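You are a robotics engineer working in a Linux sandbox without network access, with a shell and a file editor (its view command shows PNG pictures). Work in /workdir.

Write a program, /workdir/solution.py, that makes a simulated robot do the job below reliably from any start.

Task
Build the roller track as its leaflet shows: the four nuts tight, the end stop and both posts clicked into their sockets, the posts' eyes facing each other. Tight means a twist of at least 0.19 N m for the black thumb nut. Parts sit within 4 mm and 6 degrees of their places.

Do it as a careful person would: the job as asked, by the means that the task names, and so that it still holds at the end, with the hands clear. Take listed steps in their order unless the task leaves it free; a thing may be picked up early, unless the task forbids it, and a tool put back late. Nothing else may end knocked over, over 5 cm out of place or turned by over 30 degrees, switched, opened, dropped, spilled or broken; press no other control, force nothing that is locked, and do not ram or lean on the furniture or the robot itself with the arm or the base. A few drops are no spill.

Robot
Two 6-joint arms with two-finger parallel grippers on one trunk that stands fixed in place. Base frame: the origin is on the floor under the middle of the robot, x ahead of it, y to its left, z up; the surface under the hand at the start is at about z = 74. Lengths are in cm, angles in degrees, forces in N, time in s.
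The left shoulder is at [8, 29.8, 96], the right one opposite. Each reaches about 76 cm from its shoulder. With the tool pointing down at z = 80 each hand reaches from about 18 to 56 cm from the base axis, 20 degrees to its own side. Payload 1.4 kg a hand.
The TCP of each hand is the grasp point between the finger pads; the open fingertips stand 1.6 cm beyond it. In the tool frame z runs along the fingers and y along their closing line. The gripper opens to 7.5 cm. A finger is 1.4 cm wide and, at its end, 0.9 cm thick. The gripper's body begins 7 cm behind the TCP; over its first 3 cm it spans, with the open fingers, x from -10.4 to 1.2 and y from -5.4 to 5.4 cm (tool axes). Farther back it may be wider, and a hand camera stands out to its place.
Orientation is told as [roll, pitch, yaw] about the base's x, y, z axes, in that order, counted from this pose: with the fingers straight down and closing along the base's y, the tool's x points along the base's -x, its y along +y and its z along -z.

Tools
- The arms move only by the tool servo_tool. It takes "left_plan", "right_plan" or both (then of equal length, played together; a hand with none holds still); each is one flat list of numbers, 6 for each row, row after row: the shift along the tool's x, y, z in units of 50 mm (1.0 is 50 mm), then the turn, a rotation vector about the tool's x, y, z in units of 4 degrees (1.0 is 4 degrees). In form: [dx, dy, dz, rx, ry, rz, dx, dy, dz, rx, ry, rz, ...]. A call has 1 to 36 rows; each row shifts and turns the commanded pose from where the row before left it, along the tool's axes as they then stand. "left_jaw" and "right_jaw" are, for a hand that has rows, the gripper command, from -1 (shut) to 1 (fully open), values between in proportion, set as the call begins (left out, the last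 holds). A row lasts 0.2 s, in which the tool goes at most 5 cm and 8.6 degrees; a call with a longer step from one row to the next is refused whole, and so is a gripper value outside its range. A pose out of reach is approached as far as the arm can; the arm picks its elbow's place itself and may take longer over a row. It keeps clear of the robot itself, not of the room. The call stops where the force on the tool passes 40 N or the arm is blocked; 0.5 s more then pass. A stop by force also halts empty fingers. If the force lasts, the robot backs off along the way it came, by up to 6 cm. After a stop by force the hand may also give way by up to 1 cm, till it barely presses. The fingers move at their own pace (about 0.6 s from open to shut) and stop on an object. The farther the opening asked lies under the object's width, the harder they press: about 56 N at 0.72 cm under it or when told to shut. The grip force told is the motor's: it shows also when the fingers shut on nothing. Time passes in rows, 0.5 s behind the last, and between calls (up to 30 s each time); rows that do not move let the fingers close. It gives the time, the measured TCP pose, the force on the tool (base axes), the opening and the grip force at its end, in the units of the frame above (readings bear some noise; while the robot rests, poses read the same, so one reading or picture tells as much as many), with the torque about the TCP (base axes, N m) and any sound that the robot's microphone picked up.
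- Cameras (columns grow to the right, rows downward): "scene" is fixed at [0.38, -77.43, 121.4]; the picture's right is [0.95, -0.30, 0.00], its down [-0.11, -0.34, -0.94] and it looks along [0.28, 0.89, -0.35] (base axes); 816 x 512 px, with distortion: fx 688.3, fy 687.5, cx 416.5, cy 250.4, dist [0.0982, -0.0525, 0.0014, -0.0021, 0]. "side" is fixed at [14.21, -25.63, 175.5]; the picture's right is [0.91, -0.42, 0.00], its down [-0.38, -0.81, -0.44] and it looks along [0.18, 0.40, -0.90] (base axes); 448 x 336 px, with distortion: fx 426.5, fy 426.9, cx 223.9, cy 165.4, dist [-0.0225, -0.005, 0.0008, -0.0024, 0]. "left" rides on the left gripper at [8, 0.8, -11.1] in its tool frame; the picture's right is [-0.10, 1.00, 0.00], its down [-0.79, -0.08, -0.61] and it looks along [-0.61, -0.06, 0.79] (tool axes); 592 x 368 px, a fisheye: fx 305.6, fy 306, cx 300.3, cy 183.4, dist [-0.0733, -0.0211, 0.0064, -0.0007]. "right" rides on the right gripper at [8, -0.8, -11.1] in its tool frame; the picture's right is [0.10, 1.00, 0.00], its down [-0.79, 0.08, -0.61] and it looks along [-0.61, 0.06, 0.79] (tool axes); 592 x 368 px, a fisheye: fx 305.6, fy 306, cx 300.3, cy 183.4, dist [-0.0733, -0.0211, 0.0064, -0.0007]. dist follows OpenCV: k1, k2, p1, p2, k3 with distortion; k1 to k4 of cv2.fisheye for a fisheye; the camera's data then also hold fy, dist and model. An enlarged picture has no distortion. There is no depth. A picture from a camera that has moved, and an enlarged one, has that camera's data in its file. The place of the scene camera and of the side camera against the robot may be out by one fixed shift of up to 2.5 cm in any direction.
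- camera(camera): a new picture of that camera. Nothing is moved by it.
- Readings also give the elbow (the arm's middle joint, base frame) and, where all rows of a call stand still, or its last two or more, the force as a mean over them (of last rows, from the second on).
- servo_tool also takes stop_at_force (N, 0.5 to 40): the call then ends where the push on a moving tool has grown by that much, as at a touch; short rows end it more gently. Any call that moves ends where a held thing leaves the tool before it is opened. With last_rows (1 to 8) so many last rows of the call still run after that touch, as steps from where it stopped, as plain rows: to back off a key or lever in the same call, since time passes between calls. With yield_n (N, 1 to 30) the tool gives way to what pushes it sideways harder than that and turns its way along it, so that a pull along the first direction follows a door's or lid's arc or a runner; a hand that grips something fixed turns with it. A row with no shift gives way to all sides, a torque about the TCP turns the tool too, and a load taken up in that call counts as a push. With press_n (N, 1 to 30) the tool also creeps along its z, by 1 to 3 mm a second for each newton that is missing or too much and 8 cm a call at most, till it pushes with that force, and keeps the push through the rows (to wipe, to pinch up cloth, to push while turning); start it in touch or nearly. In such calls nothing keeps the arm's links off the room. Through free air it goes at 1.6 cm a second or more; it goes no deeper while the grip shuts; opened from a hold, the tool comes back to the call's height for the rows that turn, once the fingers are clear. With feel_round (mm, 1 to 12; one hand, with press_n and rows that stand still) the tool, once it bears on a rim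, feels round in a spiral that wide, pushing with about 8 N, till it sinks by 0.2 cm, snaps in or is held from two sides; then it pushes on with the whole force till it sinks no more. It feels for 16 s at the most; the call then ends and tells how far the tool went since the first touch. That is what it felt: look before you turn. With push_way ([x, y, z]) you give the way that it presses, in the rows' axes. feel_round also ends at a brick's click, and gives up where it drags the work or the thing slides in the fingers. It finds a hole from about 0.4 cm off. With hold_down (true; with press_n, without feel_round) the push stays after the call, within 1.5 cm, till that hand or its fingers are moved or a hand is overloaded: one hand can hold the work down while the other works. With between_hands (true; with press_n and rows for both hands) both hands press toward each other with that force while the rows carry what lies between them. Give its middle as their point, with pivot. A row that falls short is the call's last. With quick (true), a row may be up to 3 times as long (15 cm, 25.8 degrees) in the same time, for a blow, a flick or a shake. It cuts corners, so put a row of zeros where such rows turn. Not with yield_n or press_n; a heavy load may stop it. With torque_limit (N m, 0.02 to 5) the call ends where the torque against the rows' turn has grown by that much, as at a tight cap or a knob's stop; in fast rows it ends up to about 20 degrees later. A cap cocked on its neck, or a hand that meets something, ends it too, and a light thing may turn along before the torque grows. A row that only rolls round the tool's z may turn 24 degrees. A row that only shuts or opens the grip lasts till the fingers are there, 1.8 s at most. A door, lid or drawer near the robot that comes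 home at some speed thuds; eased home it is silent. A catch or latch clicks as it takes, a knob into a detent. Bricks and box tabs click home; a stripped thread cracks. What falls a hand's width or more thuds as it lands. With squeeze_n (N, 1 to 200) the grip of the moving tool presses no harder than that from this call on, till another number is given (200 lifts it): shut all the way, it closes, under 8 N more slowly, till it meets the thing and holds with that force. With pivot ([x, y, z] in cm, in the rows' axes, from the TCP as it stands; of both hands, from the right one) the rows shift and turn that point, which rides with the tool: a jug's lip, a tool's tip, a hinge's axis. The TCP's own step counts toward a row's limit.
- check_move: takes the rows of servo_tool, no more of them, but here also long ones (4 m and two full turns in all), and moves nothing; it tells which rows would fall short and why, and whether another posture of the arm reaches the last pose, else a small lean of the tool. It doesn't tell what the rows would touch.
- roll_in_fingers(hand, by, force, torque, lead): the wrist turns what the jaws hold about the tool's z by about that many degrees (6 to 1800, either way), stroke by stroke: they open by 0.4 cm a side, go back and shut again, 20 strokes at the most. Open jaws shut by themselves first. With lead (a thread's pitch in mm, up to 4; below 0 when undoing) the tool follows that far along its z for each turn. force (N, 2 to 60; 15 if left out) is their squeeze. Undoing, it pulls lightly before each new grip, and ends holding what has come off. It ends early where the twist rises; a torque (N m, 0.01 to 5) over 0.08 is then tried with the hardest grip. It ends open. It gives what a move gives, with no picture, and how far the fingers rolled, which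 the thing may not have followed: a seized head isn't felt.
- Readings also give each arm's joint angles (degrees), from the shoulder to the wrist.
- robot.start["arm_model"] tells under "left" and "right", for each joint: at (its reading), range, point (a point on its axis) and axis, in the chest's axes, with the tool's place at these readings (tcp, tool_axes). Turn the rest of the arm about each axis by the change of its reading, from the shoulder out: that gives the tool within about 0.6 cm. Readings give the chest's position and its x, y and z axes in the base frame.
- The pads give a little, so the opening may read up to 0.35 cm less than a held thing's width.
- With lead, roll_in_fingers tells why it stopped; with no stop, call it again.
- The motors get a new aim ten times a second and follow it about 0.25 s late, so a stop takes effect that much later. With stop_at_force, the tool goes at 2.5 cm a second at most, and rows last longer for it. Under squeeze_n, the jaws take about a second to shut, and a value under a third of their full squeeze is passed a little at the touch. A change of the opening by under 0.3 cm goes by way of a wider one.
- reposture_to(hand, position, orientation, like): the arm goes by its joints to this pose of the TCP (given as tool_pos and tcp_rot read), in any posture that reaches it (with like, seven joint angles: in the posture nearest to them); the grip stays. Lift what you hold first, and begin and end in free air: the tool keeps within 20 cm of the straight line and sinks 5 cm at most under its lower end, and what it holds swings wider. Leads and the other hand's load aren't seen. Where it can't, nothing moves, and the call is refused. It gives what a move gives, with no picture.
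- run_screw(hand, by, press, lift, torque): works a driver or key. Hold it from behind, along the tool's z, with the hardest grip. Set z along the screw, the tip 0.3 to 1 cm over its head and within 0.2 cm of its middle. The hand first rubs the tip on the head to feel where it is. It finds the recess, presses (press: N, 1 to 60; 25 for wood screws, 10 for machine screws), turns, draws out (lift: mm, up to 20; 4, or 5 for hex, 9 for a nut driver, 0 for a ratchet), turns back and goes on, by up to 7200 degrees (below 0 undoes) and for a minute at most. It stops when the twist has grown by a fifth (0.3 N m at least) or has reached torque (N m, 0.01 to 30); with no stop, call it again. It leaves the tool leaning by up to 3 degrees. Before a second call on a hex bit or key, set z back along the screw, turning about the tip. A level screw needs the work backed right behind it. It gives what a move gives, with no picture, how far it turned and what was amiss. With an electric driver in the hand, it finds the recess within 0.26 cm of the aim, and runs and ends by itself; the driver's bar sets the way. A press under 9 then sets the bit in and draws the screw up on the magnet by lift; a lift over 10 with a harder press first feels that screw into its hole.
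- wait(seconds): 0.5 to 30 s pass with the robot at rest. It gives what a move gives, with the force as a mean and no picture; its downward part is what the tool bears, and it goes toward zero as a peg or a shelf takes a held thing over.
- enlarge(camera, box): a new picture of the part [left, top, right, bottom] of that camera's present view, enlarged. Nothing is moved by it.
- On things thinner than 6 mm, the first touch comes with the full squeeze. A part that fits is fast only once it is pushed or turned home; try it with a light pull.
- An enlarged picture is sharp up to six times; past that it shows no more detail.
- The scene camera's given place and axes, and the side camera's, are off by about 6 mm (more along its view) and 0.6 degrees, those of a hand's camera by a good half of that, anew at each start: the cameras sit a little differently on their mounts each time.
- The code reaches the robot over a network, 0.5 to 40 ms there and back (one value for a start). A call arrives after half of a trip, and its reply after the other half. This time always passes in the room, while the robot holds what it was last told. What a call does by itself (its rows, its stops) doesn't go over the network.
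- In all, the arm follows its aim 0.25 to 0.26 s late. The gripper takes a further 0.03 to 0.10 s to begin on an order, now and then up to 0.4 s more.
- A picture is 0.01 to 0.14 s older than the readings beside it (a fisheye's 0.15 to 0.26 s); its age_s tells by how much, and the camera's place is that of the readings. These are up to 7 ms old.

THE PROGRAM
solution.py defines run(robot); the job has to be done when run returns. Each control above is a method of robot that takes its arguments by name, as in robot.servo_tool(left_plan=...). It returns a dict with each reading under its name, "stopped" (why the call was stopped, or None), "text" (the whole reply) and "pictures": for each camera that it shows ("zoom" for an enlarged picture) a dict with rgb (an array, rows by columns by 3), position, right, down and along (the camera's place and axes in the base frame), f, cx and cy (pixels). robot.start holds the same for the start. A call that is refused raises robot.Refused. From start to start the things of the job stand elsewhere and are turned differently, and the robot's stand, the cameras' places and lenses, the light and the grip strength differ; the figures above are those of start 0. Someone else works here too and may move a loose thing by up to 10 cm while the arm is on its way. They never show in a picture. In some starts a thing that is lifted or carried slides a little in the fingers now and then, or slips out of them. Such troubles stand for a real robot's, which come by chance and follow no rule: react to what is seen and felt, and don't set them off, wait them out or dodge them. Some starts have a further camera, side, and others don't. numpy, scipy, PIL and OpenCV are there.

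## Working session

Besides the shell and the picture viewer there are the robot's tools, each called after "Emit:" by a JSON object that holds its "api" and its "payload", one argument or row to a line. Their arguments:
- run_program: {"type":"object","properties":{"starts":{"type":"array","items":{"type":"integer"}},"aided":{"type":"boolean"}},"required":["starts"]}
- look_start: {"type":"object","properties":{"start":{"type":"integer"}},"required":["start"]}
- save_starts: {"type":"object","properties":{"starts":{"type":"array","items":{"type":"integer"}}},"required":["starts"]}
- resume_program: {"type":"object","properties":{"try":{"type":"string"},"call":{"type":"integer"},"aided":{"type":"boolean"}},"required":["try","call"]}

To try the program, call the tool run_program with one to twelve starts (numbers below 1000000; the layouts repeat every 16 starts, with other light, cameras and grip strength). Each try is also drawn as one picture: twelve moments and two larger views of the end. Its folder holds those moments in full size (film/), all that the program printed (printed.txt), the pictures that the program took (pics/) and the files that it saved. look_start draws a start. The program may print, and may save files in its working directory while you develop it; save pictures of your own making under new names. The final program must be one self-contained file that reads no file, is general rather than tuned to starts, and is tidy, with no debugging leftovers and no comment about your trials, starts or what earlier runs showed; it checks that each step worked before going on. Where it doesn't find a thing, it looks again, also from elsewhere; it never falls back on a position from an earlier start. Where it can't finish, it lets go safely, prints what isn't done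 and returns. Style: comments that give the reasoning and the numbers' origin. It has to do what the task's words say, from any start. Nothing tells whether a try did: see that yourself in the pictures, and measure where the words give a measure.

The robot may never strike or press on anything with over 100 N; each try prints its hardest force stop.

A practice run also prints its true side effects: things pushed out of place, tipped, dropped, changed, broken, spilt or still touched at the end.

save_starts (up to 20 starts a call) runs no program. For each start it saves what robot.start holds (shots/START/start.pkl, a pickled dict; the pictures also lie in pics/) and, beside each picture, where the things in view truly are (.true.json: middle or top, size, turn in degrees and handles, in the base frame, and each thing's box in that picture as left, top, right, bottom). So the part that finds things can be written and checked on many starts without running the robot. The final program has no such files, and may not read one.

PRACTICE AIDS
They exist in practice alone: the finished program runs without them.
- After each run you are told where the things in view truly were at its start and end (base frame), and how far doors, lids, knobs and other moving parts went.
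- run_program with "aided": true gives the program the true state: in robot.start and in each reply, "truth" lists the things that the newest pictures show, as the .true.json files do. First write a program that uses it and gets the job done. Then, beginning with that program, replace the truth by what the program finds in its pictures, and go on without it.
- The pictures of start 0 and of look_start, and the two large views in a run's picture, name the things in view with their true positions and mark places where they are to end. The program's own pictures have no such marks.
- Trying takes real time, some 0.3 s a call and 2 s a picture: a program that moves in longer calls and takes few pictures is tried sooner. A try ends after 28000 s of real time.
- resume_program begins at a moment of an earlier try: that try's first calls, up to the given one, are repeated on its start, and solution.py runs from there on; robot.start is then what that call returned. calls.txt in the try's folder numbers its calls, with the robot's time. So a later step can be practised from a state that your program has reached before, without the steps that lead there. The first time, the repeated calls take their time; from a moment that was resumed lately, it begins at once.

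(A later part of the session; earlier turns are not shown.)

```bash
cd /workdir; sed -n 290,570p src/60_plan.py
```

```text
        """The poses in which a part fills its seat, with their costs."""
        rolls = (0, -8, 8, -16, 16) if kind == "roller" else (0,)
        return [(abs(roll) / 40, self.bed.pose @ seat @ Rz(a) @ Ry(roll)) for roll in rolls for a in PARTS[kind].turns]

    def free_spots(self, thing, rest, shunned=()):
        """Frames on the table where a thing can rest clear of some bodies, with costs for narrowness, best first."""
        corner, cell, found = np.array([20.0, -36.0]), 0.5, []
        cells = box(*(np.arange(a, a + 80, cell) for a in corner), [TABLE])
        free = self.vacant(cells, self.others(thing), 0) & ~self.vacant(cells, [self.area], 0)
        for solid, M in shunned:
            if apply(M, solid.corners)[:, 2].min() < TABLE + thing.solid.bounds[-1, 2] + 2.5:
                free &= self.vacant(cells, [Thing("body", M, solid=solid)], 1)
        free = np.pad(free.reshape(160, 160)[1:-1, 1:-1], 1)
        gaps = cv2.distanceTransform(free.astype(np.uint8), cv2.DIST_L2, 5) * cell
        cells = cells.reshape(160, 160, 3)[:96:3, ::3].reshape(-1, 3)
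        for angle in range(0, 360, 360 if thing.kind == "nut" else 15):
            P = (cells[:, None, :2] + apply(Rz(angle) @ rest, thing.solid.points)[:, :2] - corner) / cell
            gap = gaps[tuple(np.moveaxis(np.round(P).astype(int).clip(0, 159), -1, 0))].min(1)
            found += [(max(5 - gap[k], 0) / 2 + norm(cells[k] - thing.middle) / 100, shift(*cells[k]) @ Rz(angle))
                      for k in np.flatnonzero(gap > 1.4)[::3 if thing.kind in STANDING else 1]]
        for tray, x, angle in itertools.product(self.things, (0, -2, 2), (0, 180)):
            if (tray.kind, thing.kind) == ("tray", "rail"):  # its floor is bare by then, and its ends are open
                M = tray.pose @ shift(x, 0, 0.45) @ Rz(angle)
                found.append((abs(x) / 10 + 2 * self.crowding([(thing.solid, M)], thing), M))
        return [spot for spot in sorted(found, key=first)[:1200] if spot[0] < np.inf]

    def spots(self, thing, seat, shunned=()):
        """The free spots, with the cost of going on from there to the seat added."""
        def onward(M):
            return min([6] + [cost + self.strain(arm, hover(M @ grasp.pick), M @ grasp.pick)
                              for cost, arm, grasp in holds])

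        holds, known, goals = [], {}, self.seatings(thing.kind, seat)
        for grasp, arm in itertools.product(grasps(thing.kind, True), self.arms):
            bound, key = min([cost for cost, _, _ in holds] + [8]) + 0.7, (arm.side, grasp.key)
            if not grasp.roll and not grasp.swivel and grasp.cost < bound:
                known[key] = known.get(key) or self.best_goal(arm, thing, grasp.hold, grasp.width, goals, bound)
                holds.append((grasp.cost + known[key][0], arm, grasp))
        holds, rest = sorted(holds, key=first)[:4], RESTS[thing.kind][0]
        spots = [(cost, M @ rest) for cost, M in self.free_spots(thing, rest, shunned)]
        return sorted(((cost + onward(M), M) for cost, M in spots), key=first)

    def plan(self, things, seat, relays):
        """The best way to fill a seat with one of the things: at once or, if that is hard, by way of a free spot.

        Each relay so far makes another less welcome. A roller would not lie still on the table, nor a plate stand.
        """
        best, kind = None, things[0].kind
        for thing in things:
            if kind == "nut" and self.under(thing.middle):
                return self.fetching(thing, seat)
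            if kind in FALLS and thing.pose[2, 2] < 0.8:
                return self.righting(thing, seat)
            if kind == "plate" and not thing.holder:  # a fallen one goes first, as it may lie in the other's way
                best, things = self.turning_up(thing, seat) if tilt(thing.pose) > 25 else None, [thing]
        for thing in things:
            if not best or best.cost > 2:
                best = self.cheapest(thing, self.seatings(kind, seat), True, best.cost - 1 if best else 25) or best
        if best:
            best.seat = inv(self.bed.pose) @ best.goal
        for thing in things:
            if not best or best.seat is not None and best.cost > 3 + 2 * relays and kind in LOOSE:
                spots = self.spots(thing, seat)
                best = spots and self.cheapest(thing, spots, False, best.cost - 0.5 - relays if best else 25) or best
        if kind == "rail" and (not best or best.cost > 5):
            best = self.raking(min(things, key=lambda rail: rail.middle[0]), seat, best.cost if best else 30) or best
        return best

    def next_move(self, things, seat, relays):
        """The plan for a seat or, if small parts are in its way, the one that stands the first of them aside."""
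        plan, shunned, seen = self.plan(things, seat, relays), [], []
        while plan:
            seen.append(plan.thing)
            blockers = [t for t in self.others(plan.thing) if not t.holder and t.kind in LOOSE
                        and tightness(plan.bodies, [t]) > CLEARING]
            if not blockers:
                return plan
            thing, shunned = blockers[0], shunned + plan.bodies
            spots = thing not in seen and self.spots(thing, SEATS[thing.kind][0], shunned)
            plan = spots and self.cheapest(thing, spots, False)
            if not plan:
                self.stuck.append(thing)
                return self.next_move(things, seat, relays)
        raise Astray(things[0], "cannot be brought to its seat from where it seems to be")

    def leaning(self, arm, thing, M, width):
        """A cost for the hand's coming to M at a thing."""
        cost = self.strain(arm, M, hover(M))
        return cost + self.crowding(approach(arm, M, width, 8), thing) if cost < np.inf else cost

    def taking(self, thing, pose, puts):
        """The cheapest (cost, arm, grasp, end) that takes a part from a pose to a put, with a level closing line."""
        best = np.inf, None, None, None
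        for cost, arm, way, end in puts:
            for grasp in way:
                M = pose @ grasp.pick
                if cost + 0.5 < best[0] and abs(M[2, 1]) < 0.2 and M[2, 2] < -0.6:
                    own = self.leaning(arm, thing, M, grasp.opening) + self.failed(M)
                    best = min(best, (cost + own, arm, grasp, end), key=first)
        return best

    def putting(self, thing, some_ways, spots, then=None):
        """For each arm and way the cheapest put, (cost, arm, way, tool's pose), counting the way on to one of then."""
        found, least = [], then[0][0] if then else 0
        for arm, way in itertools.product(self.arms, some_ways):
            best, bound = [], least + 9
            for (cost, spot), angle in itertools.product(spots, range(0, 360, 30 if thing.kind == "nut" else 360)):
                if cost + least >= bound:
                    break
                spot = spot @ Rz(angle)
                M = spot @ way[0].put @ way[0].hold
                cost += self.leaning(arm, thing, M, way[0].opening)
                if then is not None:
                    cost += self.taking(thing, spot @ way[0].rest, then)[0] if cost + least < bound else np.inf
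                if cost < bound:
                    best, bound = [(cost, arm, way, M)], cost - 0.5
            found += best
        return sorted(found, key=first)

    def righting(self, thing, seat):
        """The next plan for a fallen part, or None. It is worked out backward from the part's standing upright."""
        puts, spots = None, self.spots(thing, seat)[::3]
        for tips, shifts in FALLS[thing.kind][:1 + (thing.pose[2, 2] < -0.7)]:
            puts = self.putting(thing, tips, spots, puts)
            spots = self.free_spots(thing, RESTS[thing.kind][1])
        best = self.taking(thing, thing.pose, puts)
        if puts and best[0] > puts[0][0] + 4:
            puts = [(cost + 2, *put) for cost, *put in self.putting(thing, shifts, spots[::7], puts)]
            best = min(best, self.taking(thing, thing.pose, puts), key=first)
        cost, arm, grasp, end = best
        if cost == np.inf:
            return None
        bodies = self.reaching(arm, thing, grasp) + approach(arm, end, grasp.width + 0.7, 2)
        plan = Plan(cost, thing, arm, grasp, end @ inv(grasp.hold), bodies)
        plan.unsure = True
        return plan

    def fetching(self, nut, seat):
        """The cheapest plan that gets a nut off a holder to the table, where it shows for sure how it lies; or None.

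        Where the open fingers have no room, the shut ones go behind it, or onto its back, and sweep it over an edge.
        They begin 0.6 cm over the floor, and sink as they go so as to push it on after it has fallen.
        """
        spots, holder = self.spots(nut, seat), self.under(nut.middle)
        best = self.righting(nut, seat) if nut.pose[2, 2] < 0.8 else spots and self.cheapest(nut, spots, False)
        bound, fixed = best.cost if best else 30, [t for t in self.others(nut) if t.holder or t.kind not in LOOSE]
        for angle in (0, 90, 180, 270):
            frame = shift(*nut.middle[:2], TABLE + nut.heights.min()) @ Rz(heading(holder.pose) + angle)
            way = apply(inv(frame), holder.bounds)[:, 0].max() + 5
            swept = [(nut.solid, shift(*x * frame[:3, 0] + (0, 0, 0.5)) @ nut.pose) for x in np.linspace(1, way, 6)]
            base = 4 + way / 3 + 20 * max(-clearance(swept, fixed, 0), 0)
            for behind, arm, yaw, pitch, aside in itertools.product(
                    (2.6, 2, 1.4, 0.8), self.arms, range(0, 360, 45), (0, -15, 15, -30, 30), (0, -0.6, 0.6)):
                tip = frame @ shift(-behind, aside, max(1.3 - behind / 2, 0.6))
                M = tip @ Rz(yaw) @ Ry(pitch) @ shift(z=TIP) @ DOWN
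                pull = (way + behind - 2) * frame[:3, 0] - (0, 0, 0.8)
                cost = base + (2.6 - behind) ** 2 + abs(pitch) / 20 + abs(aside) + self.failed(M)
                cost += self.strain(arm, M, hover(M), shift(*pull) @ M) if cost < bound else 0
                if cost < bound:
                    bodies = drawing(arm, M, pull[:2], 2)
                    cost += self.crowding(bodies, nut)
                    cost += self.hiding(arm, nut, hover(M)) if cost < bound else 0
                    if cost < bound:
                        best = Plan(cost, nut, arm, None, shift(*pull) @ nut.pose, bodies + swept, inv(nut.pose) @ M)
                        bound = cost - 0.2
        if best:
            best.unsure = True
        return best

    def passing(self, arm, hold, lie):
        """A cost for an arm's coming to hold a plate at the meeting while the other hand has it by the end."""
        M = meeting(arm, lie)
        helper = [Thing("body", N, solid=solid) for solid, N in self.other(arm).bodies(M @ BY_END, 5)]
        gap = clearance(approach(arm, M @ hold, 6, 5), helper, 4)
        return self.strain(arm, M @ hold, M @ hold @ shift(z=-6)) + (4 - gap if gap > 2 else np.inf)

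    def turning_up(self, plate, seat):
        """The cheapest plan for a lying plate, or None: a hand takes it crosswise, and the other turns it upright."""
        best, bound, lying, goals = None, 30, plate.pose, self.seatings("plate", seat)
        for arm in self.arms:
            holds = [Grasp("plate", 0, offset, pitch, 0, 0, True)
                     for offset in (0, 1.8) for pitch in (0, -6, -12, -18, -26, 12)]
            ends = [self.best_goal(arm, plate, grasp.hold, grasp.width, goals, 25) for grasp in holds]
            rest, M, upright = min(((grasp.cost + cost + self.passing(arm, grasp.hold, 0), M, grasp)
                                    for grasp, (cost, M) in zip(holds, ends)), key=first)
            for pose, way in itertools.product((lying, lying @ Rz(180)), itertools.product(
                    (1.8, -1.8, 5.4, -5.4), (0, -12, 12, -24, 24, -36), (0, -10, 10, -20, 20), (0.5, 0.1))):
                plate.local, grasp = pose, Crosswise(np.sign(pose[2, 1]), *way)
                cost = rest + grasp.cost + self.strain(arm, pose @ grasp.pick, hover(pose @ grasp.pick))
                if cost < bound and (pose @ grasp.pick)[2, 2] < -0.5:
                    cost += self.room(arm, plate, grasp)
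                    cost += self.passing(arm, grasp.hold, grasp.lie) if cost < bound else 0
                    if cost < bound:
                        best = Plan(cost, plate, arm, grasp, M @ inv(upright.hold), self.reaching(arm, plate, grasp))
                        best.upright, best.origin, bound = upright, pose, cost - 0.2
        plate.local = best.origin if best else lying
        return best

    def hooks(self, rail, places):
        """The tool's poses in a rail's frame that put the shut fingers to one of the places, cheapest first.

        A place is a cost and a frame on the rail's side, with its y pointing out of it. The fingertips go 0.2 cm over
        the table and 0.6 cm off the side.
        """
        found = []
        for arm, (cost, place), lean, spin in itertools.product(
                self.arms, places, (10, 18, 26, 34, 42, 48), range(-110, 111, 22)):
            A = rail.pose @ place
            swing = np.degrees(np.arctan2(*(apply(A, (0, 1.5, 0)) - arm.base)[1::-1]))
            M = Rz(swing - heading(A)) @ Ry(-lean) @ Rz(spin) @ DOWN
            P = np.vstack([apply(M, finger.points) for finger in SOLID_FINGERS])
            P = P[P[:, 2] < P[:, 2].min() + 1.1]
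            M = A @ shift(-P[:, 0].mean(), 0.6 - P[:, 1].min(), 0.2 - P[:, 2].min()) @ M
            found.append((cost + (lean / 35) ** 2 + self.strain(arm, M, hover(M)), arm, inv(rail.pose) @ M))
        return sorted((hook for hook in found if hook[0] < np.inf), key=first)

    def drags(self, rail):
        """The ways to drag a rail: hooks, and the poses that it goes through, the last one first.

        It bears on its ends, so pulled from behind it turns about the end that is farther from the fingers.
        """
        start, behind = rail.pose, np.sign(rail.pose[0, 1])
        for end in SIGNS:
            hooks = self.hooks(rail, [(3 / x, shift(end * x, 0.8 * behind) @ Rz(90 - 90 * behind)) for x in (9, 6, 3)])
            for angle in (12, 18, 25, 33, 42):
                yield hooks, [start @ shift(-11.5 * end) @ Rz(-behind * end * a) @ shift(11.5 * end)
                              for a in np.arange(angle, 2, -4.0)]
            hooks = self.hooks(rail, [(2, shift(11.82 * end) @ Rz(-90 * end))])
            for way in (8, 13):
                yield hooks, [start @ shift(-end * way)]

    def raking(self, rail, seat, bound):
        """The cheapest plan under a bound that drags a far rail nearer, counting what it takes to go on from there."""
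        best, start = None, rail.pose
        relay = 0.5 + min([cost for cost, _ in self.spots(rail, seat)] + [6])
        for hooks, poses in self.drags(rail):
            swept, goal = [(rail.solid, M) for M in poses], poses[0]
            base = self.crowding(swept, rail) if hooks else np.inf
            if base < bound and base + hooks[0][0] < bound:
                rail.local, spare = goal, min(bound - base - hooks[0][0], 12)
                direct = self.cheapest(rail, self.seatings("rail", seat), True, spare)
                lift = self.cheapest(rail, None, False, (direct.cost if direct else spare) - relay)
                rail.local = start
                base += lift.cost + relay if lift else direct.cost if direct else 15 + (goal - start)[0, 3] / 2
            for cost, arm, hook in hooks:
                if base + cost >= bound:
                    break
                M, pull = start @ hook, apply(goal, hook[:3, 3]) - apply(start, hook[:3, 3])
                bodies = drawing(arm, M, pull, 3)
                cost += base + self.strain(arm, shift(*pull) @ M) + self.crowding(bodies, rail)
                if cost < bound:
                    best, bound = Plan(cost, rail, arm, None, goal, bodies + swept, hook), cost - 0.3
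        return best

    def stroke(self, nut, near):
        """The arm and its poses, in the bed's frame, for a long clockwise turn of a nut; the arm near is preferred.

        A hand that leans keeps its wrist nearer to the nut's axis, so it can turn a nut farther away.
        """
        best, at = (0, None, None), shift(*nut.local[:2, 3], RAIL_TOP + 0.2)
        for arm, pitch in itertools.product(self.arms, (0, -6, -12, -18, -24)):
            hold, run = Grasp("nut", 0, 0, pitch, 0, 0, True).hold, []
            swing = np.degrees(np.arctan2(*(nut.middle - arm.base)[1::-1])) - heading(self.bed.pose)
            for yaw in range(120, -121, -8):
                M = self.bed.pose @ at @ Rz(swing + yaw) @ hold
                free = self.strain(arm, M, M @ shift(z=-3)) < 1 and self.crowding(arm.bodies(M, 3.6), nut) < CLEARING
                run = run + [at @ Rz(swing + yaw) @ hold] if free else []
                merit = min(len(run), 24) * (1 + pitch / 60) * (1 + (arm is near))
                best = max(best, (merit, arm, run[-24:]), key=first)
        if best[0] < 3:
            raise Trouble("no arm can turn a nut there")
        return best[1:]
```

```bash
cd /workdir; cat src/50_survey.py
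```

```text
# -------------------------------------------------------------------------------------------------------- calibration

LANDMARKS = ("bed", "full tray", "full rack")
LOOSE = {"rail": 2, "stop": 1, "sender": 1, "nut": 4, "reflector": 1}
POSTS = ("reflector", "sender")
STANDING = ("stop",) + POSTS


def sight(kind, view, guess=None):
    """Where a big thing stands before the camera: (kind, view, pose in the camera's frame, covariance), or None."""
    guesses = [guess] if guess is not None else candidates(kind, [view], lambda P: P[:, 0] < 72, 2, spread=0.5)
    fit = surest([Fit([Thing(kind, M)], [view], (2, 2, 2, 4, 4, 4), (1.5, 1, 0.6, 0.3, 0.15, 0.08)) for M in guesses])
    if fit is None or fit.score < 0.58 or fit.count < 200:
        return None
    # Besides the fit's own error, play and flex put the hand some 0.08 cm and 0.15 degrees off in each posture.
    tool = inv(fit.pose) @ view.tool
    J = np.array([twist(tool @ step(e) @ inv(tool)) for e in np.diag(np.repeat([0.08, 0.15], 3))]).T
    return kind, view, inv(view.pose) @ fit.pose, 4 * np.linalg.inv(fit.information + 1e-3 * np.eye(6)) + J @ J.T


def calibrate(arms, sightings):
    """Sets each arm's joint offsets so that the landmarks stand level and still. Returns their poses."""
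    kinds = sorted({kind for kind, _, _, _ in sightings})
    roots = [np.linalg.cholesky(np.linalg.inv(cover)).T for _, _, _, cover in sightings]
    begun = {kind: view.pose @ N for kind, view, N, _ in sightings}
    doubt = np.array([0.3, 0.6, 0.9, 4, 1.5, 3.5, 0.15, 0.15, 0.2])  # most of the task's 2 to 6 degrees is in the wrist

    def unpack(x):
        arms[0].correct(x[:9].copy())
        arms[1].correct(x[9:18].copy())
        return {kind: shift(a, b, TABLE) @ Rz(c) for kind, (a, b, c) in zip(kinds, x[18:].reshape(-1, 3))}

    def errors(x):
        places = unpack(x)
        out = [x[:18] / np.tile(doubt, 2)]
        for (kind, view, N, _), root in zip(sightings, roots):
            D = inv(view.pose @ N) @ places[kind]
            out.append(root @ twist(D @ Rz(180) if D[0, 0] < 0 and LOOKS[kind][0] == 180 else D))
        return np.concatenate(out)

    x = np.concatenate([arm.errors for arm in arms] + [[*begun[kind][:2, 3], heading(begun[kind])] for kind in kinds])
    result = least_squares(errors, least_squares(errors, x, max_nfev=4).x, loss="cauchy", f_scale=3, max_nfev=8)
    places = unpack(result.x)
    LOG("calib", *[a.errors for a in arms], "res", norm(result.fun[18:].reshape(-1, 6)).round(1))
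    return places


# -------------------------------------------------------------------------------------------------------------- scene

class Scene:
    """The two arms and what is known of the table."""

    def __init__(self, robot):
        self.arms = [Arm(robot, side) for side in ("left", "right")]
        self.things, self.views, self.sightings, self.places = [], [], [], {}
        self.bed = self.leaflet = self.area = None
        self.stand = Thing("stand", np.eye(4))
        self.lost = []  # things to be looked for anew
        self.missed = []  # the tool's poses in grasps that failed
        self.stuck = []  # parts that cannot be moved aside

    def others(self, *left_out):
        return [thing for thing in self.things if thing not in left_out]

    def other(self, arm):
        return self.arms[arm is self.arms[0]]

    def floor(self, P):
        """The height to travel at: 3 cm over the posts, the tallest parts, and as far from leaflets and the panel."""
        height = np.where(P[:, 0] < 19, 15.5, 12.4)  # the stand's slab ends at x = 16.4, 13.5 cm over the table
        for thing in self.things:
            if thing.kind in ("leaflet", "panel"):
                x, y, _ = apply(inv(thing.pose), P).T
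                over = np.minimum((x + 5.5) * np.sqrt(3), 30) * (abs(y - 13.7) < 25)
                height = np.maximum(height, over if thing.kind == "leaflet" else 16 * (x > -19) * (y > -1))
        return TABLE + height

    def park(self, arm):
        """Draws an arm in to its own side, out of the other's way, and turns its camera on the bed."""
        side = np.sign(arm.base[1])
        q = np.array([30 * side, -2, 8, -14, 0, 0.0])
        if self.bed:
            def astray(wrist):  # the bed should show above the fingertips, with the wrist bent no more than that needs
                way = unit(apply(inv(arm.forward(np.r_[q[:3], wrist]) @ arm.mount), self.bed.middle + (0, 0, 3)))
                return np.r_[way - (0, -0.3, 0.95), (wrist - q[3:]) / (200, 200, 600)]
            q[3:] = least_squares(astray, (-15, 0, -60 * side), bounds=((-50, -50, -105), (-12, 50, 105))).x
        if abs(q - arm.q).max() > 8:
            arm.travel(arm.forward(q), self.floor, width=0.5)

    def go(self, arm, M, **options):
        self.park(self.other(arm))
        arm.travel(M, self.floor, **options)

    def overlook(self, arm, place, yaw=0.0, height=22.0):
        """Takes the camera as nearly over a place as the arm allows, seen along yaw from the arm's foot."""
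        swing = np.degrees(np.arctan2(*(place - arm.base)[1::-1]))
        for back in range(40):
            M = shift(place[0], place[1], TABLE + height) @ Rz(swing) @ shift(-back) @ Ry(-min(back, 16)) @ Rz(yaw)
            M = M @ shift(3) @ DOWN
            if arm.margin(M) > 8:
                return self.go(arm, M, width=7.5)
        raise Trouble("no arm's posture looks at a place")

    def note_landmarks(self, view):
        self.views.append(view)
        for kind in LANDMARKS:
            guess = self.places.get(kind)
            if guess is None or shown(view, SOLIDS[kind], guess) > 0.4:
                seen = guess is not None and sight(kind, view, guess) or sight(kind, view)
                self.sightings += [seen] if seen else []
        if self.sightings and self.sightings[-1][1] is view:
            self.places = calibrate(self.arms, self.sightings)

    def check_camera(self, arm):
        """Finds how the camera sits, from the fingers; if the background hides their edges it waits for another."""
        if arm.mount is arm.told_mount:
            views = []
            for width in (1.0, 6.0):
                arm.jaws(width)
                views.append(arm.zoom(0, 0.05, 0.4))
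            mount = find_mount(arm, views)
            arm.mount = arm.mount if mount is None else mount

    def survey(self):
        """Each hand looks over its half of the table, and from two sides at a landmark to tell its joints apart."""
        for arm in self.arms:
            side = np.sign(arm.base[1])
            for x, y, pitch in ((37, 10, -5), (45, 12, -18), (49, 34, -18), (37, 34, -5)):
                self.go(arm, hand_pose(x, y * side, 98, 0, pitch), width=7.5)
                view = arm.zoom(0, -0.52, 0.85)
                self.check_camera(arm)
                self.note_landmarks(view)
            arm.white = np.median([view.white for view in self.views[-4:]], 0)
            if self.places:
                near = min(self.places.values(), key=lambda M: norm(M[:3, 3] - arm.base - (25, 0, 0)))[:3, 3]
                for yaw in (-75, 75):
                    self.overlook(arm, near, yaw)
                    self.note_landmarks(arm.look(near + box(pair(12), pair(12), (0, 4)), 0))
        for arm, y in itertools.product(self.arms, (22, 0, 48)):
            if len(self.places) < len(LANDMARKS):
                self.overlook(arm, np.array([45, y * np.sign(arm.base[1]), TABLE]))
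                self.note_landmarks(arm.zoom(0, -0.52, 0.85))
        if len(self.places) < len(LANDMARKS):
            raise Trouble("not found: " + ", ".join(kind for kind in LANDMARKS if kind not in self.places))
        self.bed, tray, rack = (Thing(kind.split()[-1], self.places[kind]) for kind in LANDMARKS)
        self.things = [self.bed, tray, rack, self.stand] + [Thing("plate", M, rack) for M in IN_RACK]
        self.things += [Thing("roller", M, tray) for M in IN_TRAY]
        fits = [Fit([Thing("leaflet", M)], self.views, (1, 1, 0.3, 0.3, 2, 3), (1.5, 1, 0.5, 0.25), self.things)
                for M in candidates("leaflet", self.views, lambda P: P[:, 0] > 45, 3, Rz(-40), 0.4)]
        best = surest(fits)
        if best and best.score > 0.35:
            self.leaflet = Thing("leaflet", level(best.pose))
            self.things.append(self.leaflet)
        LOG("leaflet", [round(f.score, 2) for f in fits])
        for kind, count in LOOSE.items():
            self.things += self.gather(kind, count)
        self.mark_off(self.unexplained())
        self.views, self.sightings = [], []

    def vacant(self, P, others, gap=0.5):
        """Which places on the table are before the leaflet and clear of the other things."""
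        free = np.full(len(P), True)
        if self.leaflet:
            x, y, _ = apply(inv(self.leaflet.pose), P).T
            free = (x < -2) & (x > -55) & (abs(y - 13.7) < 45)  # the bench is 50 cm deep there, the kit's share 70 wide
        for thing in others:
            free &= ~thing.covers(P, gap)
        return free

    def under(self, place):
        """The bed, rack or tray that stands at a place, if any."""
        return next((t for t in self.things if t.kind in FLOORS and t.covers(place)), None)

    def perched_nut(self):
        """A list of the nut, if any, that lies flat on a holder's floor. Edges there score up to 0.45 by chance."""
        def allowed(P):
            free = holder.covers(P)
            free[free] = np.all([t.solid.gap(apply(inv(t.pose), P[free] + (0, 0, holder.floor + 1))) > 0.7
                                 for t in self.things], 0)
            return free

        guesses = []
        for holder, rest in itertools.product([t for t in self.things if t.kind in FLOORS], RESTS["nut"][::2]):
            guesses += candidates("nut", self.views, allowed, 8, shift(z=holder.floor) @ rest, 0.15)
        ranked = sorted((vouch("nut", self.views, M, self.things) for M in guesses), key=first, reverse=True)
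        LOG("perched", [(round(float(s), 2), M[:3, 3].round(1)) for s, M in ranked[:4]])
        for (score, M), yaw in itertools.product(ranked[:2], (0, 70)):
            if score > 0.35:
                score, M = max((score, M), self.look_closer("nut", M, yaw), key=first)
                if score > 0.52:
                    return [Thing("nut", M)]
        return []

    def gather(self, kind, count, likely=(), fallen=False):
        """Finds the things of a kind; likely are poses to try first. A doubtful one is looked at from close by.

        While some are missing it looks from more places, and is a little less choosy each time.
        """
        more = [(x, y, yaw) for yaw in (0, 60) for x, y in itertools.product((52, 30), (-8, 18, -30, 42))]
        found, rejected, least = [], [], least_score(kind) + 0.02
        while True:
            known, guesses = self.things + found, list(likely)
            for rest in RESTS[kind] if fallen else RESTS[kind][:1]:
                guesses += candidates(kind, self.views, lambda P: self.vacant(P, known + [t for _, t in rejected]),
                                      count + 5, rest, 0.15)
                for lift in (1, 2) if fallen and kind in PAINT else ():  # on top of something
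                    guesses += candidates(kind, self.views,
                                          lambda P: self.vacant(P, [t for t in known if t.kind == kind]),
                                          2, shift(z=lift) @ rest, 0.15)
            ranked = sorted((vouch(kind, self.views, M, known) for M in guesses), key=first, reverse=True)
            LOG(kind, [(round(float(s), 2), M[:3, 3].round(1)) for s, M in ranked[:count + 2]])
            for score, M in ranked:
                thing = Thing(kind, M)
                if len(found) < count and score > least / 2 and self.apart(thing, found):
                    if score < least or kind in POSTS:
                        score, thing.local = self.look_closer(kind, M)
                    if score < least:
                        rejected.append((score, thing))
                    else:
                        found.append(thing)
            for score, thing in sorted(rejected, key=first, reverse=True):
                if len(found) < count and score >= least and self.apart(thing, found):
                    found.append(thing)
            if not found and fallen and kind == "nut":
                found = self.perched_nut()
            if len(found) == count:
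                for post in found if kind in POSTS else ():
                    post.local = eye_forward(post, self.views, self.things)
                return found
            if not more:
                raise Missing("not found: " + kind)
            least = max(0.92 * least, 0.7 * least_score(kind))
            for x, y, yaw in (more.pop(0), more.pop(0)):
                self.views.append(self.close_view(np.array([[x, y, TABLE]]), yaw, 15))

    def apart(self, thing, found):
        """Whether a thing is not one that is known already."""
        same = [t for t in self.things + found if t.kind == thing.kind and abs(t.middle[2] - thing.middle[2]) < 3]
        return self.vacant(thing.middle[None], same)[0]

    def look_closer(self, kind, guess, yaw=0.0):
        """Scores a candidate afresh in a close view, in which it may lie a centimetre from where it was expected."""
        thing = Thing(kind, guess)
        self.views.append(self.close_view(thing.bounds, yaw))
        rest = shift(*-thing.middle[:2], -TABLE) @ guess
        poses = [guess] + candidates(kind, self.views[-1:], around(thing.middle, 2.5), 1, rest)
        turns = (0, 90, 180, 270) if kind in POSTS else (0,)
        found = [vouch(kind, self.views[-1:], M @ Rz(a), self.things) for M in poses for a in turns]
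        LOG("  close", np.array([s for s, _ in found]))
        return max(found, key=first)

    def lie_of(self, nut):
        """The pose of a nut that may have fallen on its rim or its top, or lean on something.

        Its collar shows only from close by, and faintly; the rest that explains most edges there is taken.
        """
        views, found, holder = [self.close_view(nut.bounds, yaw, 1.5) for yaw in (0, 70)], [], self.under(nut.middle)
        for rest in shift(z=holder.floor if holder else 0) @ RESTS["nut"]:
            guesses = [(view, M) for view in views for M in candidates("nut", [view], around(nut.middle, 2), 1, rest)]
            for lean, trust in ((0.2, 1), (8, 0.9)):
                doubt = 0.4, 0.4, 0.05 + lean / 40, lean, lean, 0.01 + tilt(rest) / 6
                fits = [best_fit([Thing("nut", M)], [view], doubt, spread(0, 1, 0.3), self.things, reach=0.4)
                        for view, M in guesses]
                if fits:
                    found.append((trust * sum(fit.count * (fit.score - 0.15) for fit in fits), surest(fits).pose))
        LOG("lie", [(round(s), round(tilt(M)), M[2, 2] > 0) for s, M in found])
        return max(found, key=first)[1] if found else nut.pose

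    def lie_of_plate(self, place, likely):
        """The pose of a plate that fell near a place. It may stand, lie or lean on anything, so its fits are free."""
        def worth(fit):  # a chance fit has 0.3 of its outline on edges, a true one over 0.6 of some 500 points
            P = apply(fit.pose, SOLIDS["plate"].points)
            sunk = np.any([t.solid.gap(apply(inv(t.pose), P)) < 0.3 - 0.7 * (t.kind != "plate") for t in self.things]
                          + [P[:, 2] < TABLE - 0.5], 0)
            pale = colour_score(LOOKS["plate"][2][-1:], fit.pose[None], self.views[-2:])[0]
            return fit.count * (fit.score - 0.3) * ramp(sunk.mean(), 0.4, 0.1) * ramp(pale, 0.3, 0.7)

        def fit_at(M, leans):
            plate, starts = Thing("plate", M), [(0, 0, 0, *lean, 0) for lean in leans]
            return best_fit([plate], self.views[-2:], (1.5, 1.5, 1.5, 20, 8, 8), starts, self.things,
                            shift(*plate.middle) @ Rz(heading(M)), 1)

        rests = {"plate": np.eye(4), "lying plate": Rx(90) @ shift(0, 0.3, -3.6)}
        for x, y in ((0, 0), (10, 0), (-8, 0), (0, 12), (0, -12)):
            middle, guesses = place + (x, y, 0), list(likely)
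            if x or y:
                self.views += [self.close_view(middle[None], yaw, 14) for yaw in (-30, 30)]
            for lift, (kind, rest) in itertools.product((0, 1.5, 3, 4.5), rests.items()):
                guesses += candidates(kind, self.views[-2:], around(middle, 14), 3, shift(z=lift) @ rest, 0.15)
            fits = sorted((fit_at(M, [(0, 0)]) for M in guesses), key=worth)[-3:]
            fits += [fit_at(fit.pose, [(0, 0), (0, 10), (0, -10), (20, 0), (-20, 0)]) for fit in fits]
            best = max(fits, key=worth)
            LOG("plate", worth(best), best.score, best.count, [round(worth(f)) for f in fits], Thing("plate", best.pose).middle, tilt(best.pose))
            if worth(best) > 90:
                return best.pose
        raise Missing("not found: plate")

    def close_view(self, points, yaw=0.0, spare=3.0):
        arm = min(self.arms, key=lambda a: norm(points.mean(0) - a.base))
        self.overlook(arm, points.mean(0), yaw, 17)
        return arm.look(points, spare)

    def unexplained(self):
        """Points over the table that no view shows against bare table, and that no known thing explains."""
        P = box(np.arange(14, 80, 0.5), np.arange(-48, 56, 0.5), [TABLE + 1.5])
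        for view in self.views:
            at, seen = lookup(view, apply(inv(view.pose), P))
            P = P[~seen | (view.colour("pale")[at] < 128)]
        return P[self.vacant(P, self.things, 1.0)]

    def mark_off(self, points):
        """Notes the kit's share of the bench, which is all that is known to be firm and free, and what is beside it.

        The neighbours' leaflets stand in line with the kit's own. Their coloured boxes show among the points; the
        grey panel does not, but it keeps 8 cm behind the tape that the kit's left end nearly touches.
        """
        frame = self.leaflet.pose if self.leaflet else shift(75, 0, TABLE)
        P = np.vstack([apply(inv(frame), t.bounds) for t in self.things if t.kind not in ("stand", "leaflet")])
        (front, right, _), (back, left, _) = P.min(0), P.max(0)
        share = box((front + 1.5, back + 1.5), (right - 1.5, left + 1.5), (0, 1))
        self.area = Thing("area", frame, solid=Solid([share]))
        self.things += [Thing("panel", frame @ shift(y=left + 6)), Thing("leaflet", frame @ shift(2, right - 40))]
        corner, mask = np.array([front + 4, right - 15]), np.zeros((100, 180), np.uint8)
        cells = np.round((apply(inv(frame), points)[:, :2] - corner) / 0.5).astype(int)
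        mask[tuple(cells[((cells >= 0) & (cells < mask.shape)).all(1)].T)] = 1
        for operation in (cv2.MORPH_CLOSE, cv2.MORPH_OPEN):  # closes the gaps of lettering, then drops specks and lines
            mask = cv2.morphologyEx(mask, operation, np.ones((5, 5), np.uint8))
        for y, x, wide, long, _ in cv2.connectedComponentsWithStats(mask)[2][1:] * 0.5:
            solid = Solid([box((x - 0.5, x + long), (y - 0.5, y + wide), (0, 2.5)) + (*corner, 0)])
            if not right < solid.middle[1] < left:
                self.things.append(Thing("box", frame, solid=solid))
```

```bash
cd /workdir; cat src/30_vision.py
```

```text
# ------------------------------------------------------------------------------------------------------------- vision

HUES = {  # middle and half width of the hue, least saturation
    "red": (0, 17, 0.4), "blue": (218, 20, 0.4), "green": (143, 25, 0.35), "yellow": (50, 12, 0.5),
    "wood": (34, 13, 0.25)}
PAINT = {"roller": "green", "rail": "yellow", "stop": "red", "sender": "blue"}


class View:
    """An enlarged hand-camera picture. Its pose follows the arm's calibration, also a later one."""

    def __init__(self, arm, picture):
        self.arm, self.rgb = arm, picture["rgb"]
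        self.width = max(arm.width, arm.span if arm.held else 0)  # the fingers give round a load
        self.read = joints(shift(*-arm.told_base) @ picture_pose(picture) @ inv(arm.told_mount)) + arm.lash
        self.f, self.centre = picture["f"], np.array([picture["cx"], picture["cy"]]) - 0.5
        self.size = np.array(self.rgb.shape[1::-1])
        lab = cv2.GaussianBlur(cv2.cvtColor(self.rgb.astype(np.float32) / 255, cv2.COLOR_RGB2Lab), (0, 0), 0.6)
        self.lab = (100 * lab).astype(np.int16)  # whole hundredths take half the memory
        self.maps, self.outlines, self.fix = {}, {}, np.eye(4)
        self.beside = []  # the other hand's solids, with their poses

    @property
    def tool(self):
        return self.fix @ self.arm.forward(self.read + self.arm.offsets)

    @property
    def pose(self):
        return self.tool @ self.arm.mount

    def project(self, Q):
        return Q[..., :2] / np.maximum(Q[..., 2:], 1e-3) * self.f + self.centre

    def profiles(self, px, normal, reach):
        """Lab colours across the picture's edges, a pixel apart and averaged a little along them."""
        across = np.arange(-reach, reach + 1)[:, None] * normal[:, None]
        return sum(sample(self.lab, (px + k * normal[:, ::-1] * (1, -1))[:, None] + across) / 300
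                   for k in (-1.7, 0, 1.7))

    def colour(self, name):
        """How well each pixel has the colour, from 0 to 255; "open" marks those that the gripper does not hide."""
        if "open" not in self.maps:
            self.sort_colours()
        if name == "busy" and name not in self.maps:
            reach = int(self.f / 25) | 1  # the width of a post's stem, seen from afar
            self.maps[name] = cv2.dilate(self.edges()[0], np.ones((reach, reach), np.uint8))
        return 255 - self.maps[name[4:]] if name.startswith("not ") else self.maps[name]

    def sort_colours(self):
        free = np.full(self.rgb.shape[:2], 255, np.uint8)
        for solid, M in gripper(np.eye(4), self.width, SEEN_FINGERS):
            Q = apply(inv(self.arm.mount) @ M, solid.points)
            cv2.fillConvexPoly(free, cv2.convexHull(self.project(Q[Q[:, 2] > 1.5]).astype(np.int32)), 0)
        rgb = cv2.GaussianBlur(self.rgb, (0, 0), 0.8).astype(np.float32) + 4
        self.white = self.arm.white
        if self.white is None:
            # The table is grey, so in a wide view the commonest tint near grey is that of the light and the camera.
            some = rgb[::6, ::6][free[::6, ::6] > 0]
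            tints, tint = np.log(some / some.mean(1, keepdims=True)), np.zeros(3)
            for width in (0.3, 0.2, 0.12, 0.08):
                grey = np.exp(-0.5 * (norm(tints - tint) / width) ** 2) * some.mean(1)
                tint = grey @ tints / (grey.sum() + 1e-6)
            self.white = np.exp(tint) * np.percentile(some.mean(1)[grey >= np.median(grey)], 80)
        hue, saturation, value = cv2.split(cv2.cvtColor((rgb / self.white).astype(np.float32), cv2.COLOR_RGB2HSV))
        maps = {key: ramp(abs((hue - middle + 180) % 360 - 180), half + 4, half - 4)
                * ramp(saturation, least - 0.1, least + 0.1) for key, (middle, half, least) in HUES.items()}
        maps["dark"] = ramp(value, 0.8, 0.55) * ramp(saturation, 0.45, 0.3)
        maps["lighter"] = 1 - 0.6 * maps["dark"]  # asks little, as shadows and the bench's edge are dark too
        maps["black"] = ramp(value, 0.5, 0.3) * ramp(saturation, 0.6, 0.4)
        maps["pale"] = ramp(value, 0.3, 0.5) * ramp(saturation, 0.3, 0.18)
        self.maps.update({key: (255 * m).astype(np.uint8) for key, m in maps.items()}, open=free)

    def edges(self):
        """How clear an edge each pixel has, and across which direction, in steps of 1/256 of a half turn."""
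        if "edges" not in self.maps:
            lab = cv2.GaussianBlur(self.lab.astype(np.float32) / 100, (0, 0), 0.7)
            dx, dy = (cv2.Sobel(lab, cv2.CV_32F, i, 1 - i) / 8 for i in (1, 0))
            xx, yy, xy = (dx * dx).sum(2), (dy * dy).sum(2), (dx * dy).sum(2)
            self.maps["edges"] = ((255 * (xx + yy) / (xx + yy + 1)).astype(np.uint8),
                                  (np.arctan2(2 * xy, xx - yy) * 128 / np.pi % 256).astype(np.uint8))
        return self.maps["edges"]


def sample(image, px):
    return cv2.remap(image, px.astype(np.float32), None, cv2.INTER_LINEAR, borderMode=cv2.BORDER_REPLICATE)


def outline(view, camera, thing, M, blockers, spacing):
    """Points on the edges that the view shows of a thing at M, in its frame: places, directions and ways out of it."""
    N = inv(camera) @ M
    eye, E = inv(N)[:3, 3], thing.solid.edges
    front = np.einsum("ek,efk->fe", eye - E[:, 0], E[:, 2:]) > 0
    rim = front[0] ^ front[1]
    drawn = rim | thing.solid.sharp & front[0]
    E, rim = E[drawn], rim[drawn]
    ends = apply(N, E[:, :2])
    ends[..., 2] = np.maximum(ends[..., 2], 2)
    length = np.minimum(norm(view.project(ends[:, 0]) - view.project(ends[:, 1])), 3000)
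    count = np.diff(np.r_[0, np.round(np.cumsum(length) / spacing)]).astype(int)
    e = np.repeat(np.arange(len(E)), count)
    t = (np.arange(len(e)) - np.repeat(np.cumsum(count) - count, count) + 0.5) / count[e]
    P = E[e, 0] + t[:, None] * (E[e, 1] - E[e, 0])
    Q = apply(N, P)
    px = view.project(Q)
    ok = (Q[:, 2] > 2) & (px > 3).all(1) & (px < view.size - 4).all(1)
    P, e = P[ok], e[ok]
    for other, W, margin in [(thing.solid, M, 0)] + blockers:
        back = inv(W)
        A, source = apply(back @ M, P + 0.02 * (E[e, 2] + E[e, 3])), apply(back, camera[:3, 3])
        way = other.middle - source
        near = np.flatnonzero(way @ way - (unit(A - source) @ way) ** 2 < (other.radius + 0.2) ** 2)
        if len(near):
            gone = near[other.hides(A[near], source, margin)]
            P, e = np.delete(P, gone, 0), np.delete(e, gone)
    return P, unit(E[e, 1] - E[e, 0]), (E[e, 2] + E[e, 3]) * rim[e, None]


class Match:
    """The four strongest picture edges beside each point of some moved things' outlines, up to reach cm away."""

    def __init__(self, view, things, move, reach, others):
        camera, poses, spacing = view.pose, [move @ thing.pose for thing in things], 5 if reach < 0.3 else 9
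        self.view, self.from_base, outlines, blockers = view, inv(camera), [], None
        for thing, M in zip(things, poses):
            # Working out what is hidden takes most of the time, and it changes little while the thing stays near.
            corners, known = apply(self.from_base @ M, thing.solid.bounds), view.outlines.get((thing, spacing))
            if not known or norm(corners - known[0]).max() > 0.05 + 2 * reach:
                blockers = blockers or (
                    [(t.solid, W, 0.04) for t, W in zip(things, poses)] + [(t.solid, t.pose, 0.04) for t in others]
                    + [(s, W, 0.03) for s, W in gripper(view.tool, view.width, SEEN_FINGERS) + view.beside])
                known = view.outlines[thing, spacing] = corners, *outline(
                    view, camera, thing, M, [b for b in blockers if b[1] is not M], spacing)
            outlines.append((apply(M, known[1]), known[2] @ M[:3, :3].T, known[3] @ M[:3, :3].T))
        self.P, along, out = map(np.vstack, zip(*outlines))
        if not len(self.P):
            return
        Q = apply(self.from_base, self.P)
        self.px = view.project(Q)
        self.normal = unit(view.project(apply(self.from_base, self.P + 0.01 * along)) - self.px)[:, ::-1] * (1, -1)
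        self.scale = view.f / np.median(Q[:, 2])
        self.reach = np.clip(reach * self.scale, 2.5, 40)
        r = int(np.ceil(self.reach))
        colours = view.profiles(self.px, self.normal, r + 2)
        slope = norm(colours[:, 2:] - colours[:, :-2]) / 2
        a, b, c = slope[:, :-2], slope[:, 1:-1], slope[:, 2:]
        peaks = np.where((b > a) & (b >= c), b, 0)
        best = np.argsort(-peaks, axis=1)[:, :4]
        fraction = np.clip((a - c) / np.minimum(2 * (a - 2 * b + c), -1e-6), -0.5, 0.5)
        self.offset = best - r + np.take_along_axis(fraction, best, 1)
        peaks = np.take_along_axis(peaks, best, 1)
        # One Lab unit a pixel is about what stands out from the grain.
        self.strength = peaks ** 2 / (peaks ** 2 + 1) * np.sqrt(peaks / (peaks[:, :1] + 1e-6))
        # An edge of a painted part counts little unless it has that colour on its inner side, or on both sides.
        side = np.sum((view.project(apply(self.from_base, self.P + 0.01 * out)) - self.px) * self.normal, 1)
        inner = (0.5 + np.sign(side.round(6)) / 2)[:, None]
        kinds = np.repeat([thing.kind for thing in things], [len(P) for P, _, _ in outlines])
        for kind in set(kinds) & set(PAINT):
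            before, after = (sample(view.colour(PAINT[kind]), self.px[:, None] + (self.offset + k)[..., None] *
                                    self.normal[:, None]) / 255 for k in (-3, 3))
            self.strength[kinds == kind] *= (0.3 + 0.7 * (inner * before + (1 - inner) * after))[kinds == kind]

    def weigh(self, move, sigma):
        Q = apply(self.from_base @ move, self.P)
        miss = self.offset - np.sum((self.view.project(Q) - self.px) * self.normal, 1)[:, None]
        return Q, miss, self.strength * np.exp(-0.5 * (miss / sigma) ** 2)

    def hits(self, move):
        """How well each point lies on an edge. Edges are rounded by some 0.03 cm, which close up is over a pixel."""
        return self.weigh(move, max(1, 0.035 * self.scale))[2].max(1)

    def equations(self, move, frame, sigma):
        """Normal equations for a further step in the given frame."""
        Q, miss, w = self.weigh(move, sigma)
        total = w.sum(1)
        miss = (w * miss).sum(1) / (total + 1e-9)
        w = total / (total + 0.15) / (2 * max(sigma, 1)) ** 2  # halved, as neighbouring points err together
        N = self.from_base @ frame
        g = np.c_[self.normal, -np.sum(self.normal * Q[:, :2], 1) / Q[:, 2]] * self.view.f / Q[:, 2:] @ N[:3, :3]
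        J = np.hstack([g, np.radians(cross(apply(inv(N), Q), g))])
        return J.T @ (J * w[:, None]), J.T @ (w * miss)


class Fit:
    """Moves some things, as one, onto the edges in the views; pose is where the first of them comes to lie.

    doubt holds the standard errors of their places in cm and degrees, along and about the axes of frame (the first
    thing's upright frame if none is given), and x a first step. score is the share of the outline that ends on edges.
    """

    def __init__(self, things, views, doubt, reaches=(0.5, 0.2, 0.08), others=(), frame=None, x=np.zeros(6)):
        frame = level(things[0].pose) if frame is None else frame
        prior, others = np.diag(1 / np.square(doubt)), [thing for thing in others if thing not in things]
        for reach in reaches:
            begun = frame @ step(x)
            matches = [m for m in (Match(view, things, begun @ inv(frame), reach, others) for view in views)
                       if len(m.P)]
            for share in np.geomspace(0.5, 0.2, 6):
                F, H, g = frame @ step(x), prior.copy(), -prior @ x
                for m in matches:
                    h, b = m.equations(F @ inv(begun), F, max(share * m.reach, 0.8))
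                    H, g = H + h, g + b
                x = twist(step(x) @ step(1.3 * np.linalg.solve(H, g)))  # reweighting converges slowly, so overshoot
        self.move, self.x, self.information = frame @ step(x) @ inv(frame), x, H - prior
        self.pose = self.move @ things[0].pose
        hits = [m.hits(frame @ step(x) @ inv(begun)) for m in matches]
        self.each = np.array([(h.mean(), len(h)) for h in hits]).ravel()  # dev
        self.count = sum(map(len, hits))
        self.score = sum(h.sum() for h in hits) / (self.count + 5)


def spread(a, b, reach):
    """First steps for a fit: a grid of three by three along two axes."""
    return [reach * (i * np.eye(6)[a] + j * np.eye(6)[b]) for i in (0, -1, 1) for j in (0, -1, 1)]


def surest(fits):
    return max(fits, key=lambda fit: fit.score, default=None)


def best_fit(things, views, doubt, starts, others, frame=None, reach=0.5):
    """Tries a fit from several first steps, since parallel edges and shadows offer false ones."""
    rough = [Fit(things, views, doubt, (reach, 0.6 * reach), others, frame, np.asarray(x, float)) for x in starts]
    rough.sort(key=lambda fit: -fit.score)
    return surest([Fit(things, views, doubt, (0.2, 0.08), others, frame, fit.x) for fit in rough[:2]])


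def finger_outline(view, mount):
    """Pixels on both fingers' silhouettes, with their outward normals."""
    counts = (16, 12, 6, 3, 0, 6, 10, 10)
    P, D = np.array([(a + (i + 0.5) / n * (b - a), unit(b - a))
                     for a, b, n in zip(FINGER_OUTLINE, FINGER_OUTLINE[1:], counts) for i in range(n)]).swapaxes(0, 1)
    P = np.vstack([(P + (0, view.width / 2, 0)) * (1, s, 1) for s in SIGNS])
    D = np.vstack([D * (s, 1, s) for s in SIGNS])
    px = view.project(apply(inv(mount), P))
    return px, unit(view.project(apply(inv(mount), P + 0.01 * D)) - px)[:, ::-1] * (-1, 1)


def find_mount(arm, views):
    """The camera's pose in the tool frame, from pictures of the dark fingers at two openings."""
    shifts = box(range(-90, 91, 3), range(-90, 91, 3), [0])[:, :2]
    score = 0
    for view in views:
        slope = np.stack(np.gradient(cv2.GaussianBlur(view.lab[..., 0] / 100, (0, 0), 3))[::-1], -1)
        px, normal = finger_outline(view, arm.told_mount)
        at = np.clip(np.round(px + shifts[:, None]), 0, view.size - 1).astype(int)
        score += np.clip(np.sum(slope[at[..., 1], at[..., 0]] * normal, -1), 0, 3).mean(1)
    x = np.r_[-shifts[score.argmax()] / views[0].f * 13, 0, 0, 0, 0]  # the fingers are some 13 cm from the camera
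    doubt = np.repeat([0.4, 0.25], 3)  # how differently the cameras sit on their mounts
    for reach in (20, 10, 5, 3):
        seen = []
        for view in views:
            px, normal = finger_outline(view, arm.told_mount @ step(x))
            light = view.profiles(px, normal, reach + 2)[..., 0]
            slope = (light[:, 2:] - light[:, :-2]) / 2
            k = slope[:, 1:-1].argmax(1)
            a, b, c = (slope[np.arange(len(k)), k + i] for i in range(3))
            offset = k - reach + np.clip((a - c) / np.minimum(2 * (a - 2 * b + c), -1e-6), -0.5, 0.5)
            ok = (b > 2) & (px > 5).all(1) & (px < view.size - 6).all(1)
            seen.append((view, ok, normal, px + offset[:, None] * normal))
        result = least_squares(lambda x: np.concatenate(
            [np.sum((finger_outline(view, arm.told_mount @ step(x))[0] - px) * normal, 1)[ok]
             for view, ok, normal, px in seen] + [x / doubt]), x, loss="soft_l1", max_nfev=12)
        x = result.x
    # The outline has 252 points in the two pictures; a true fit has most of them within a pixel.
    return arm.told_mount @ step(x) if np.sum(abs(result.fun) < 1) > 130 else None
```

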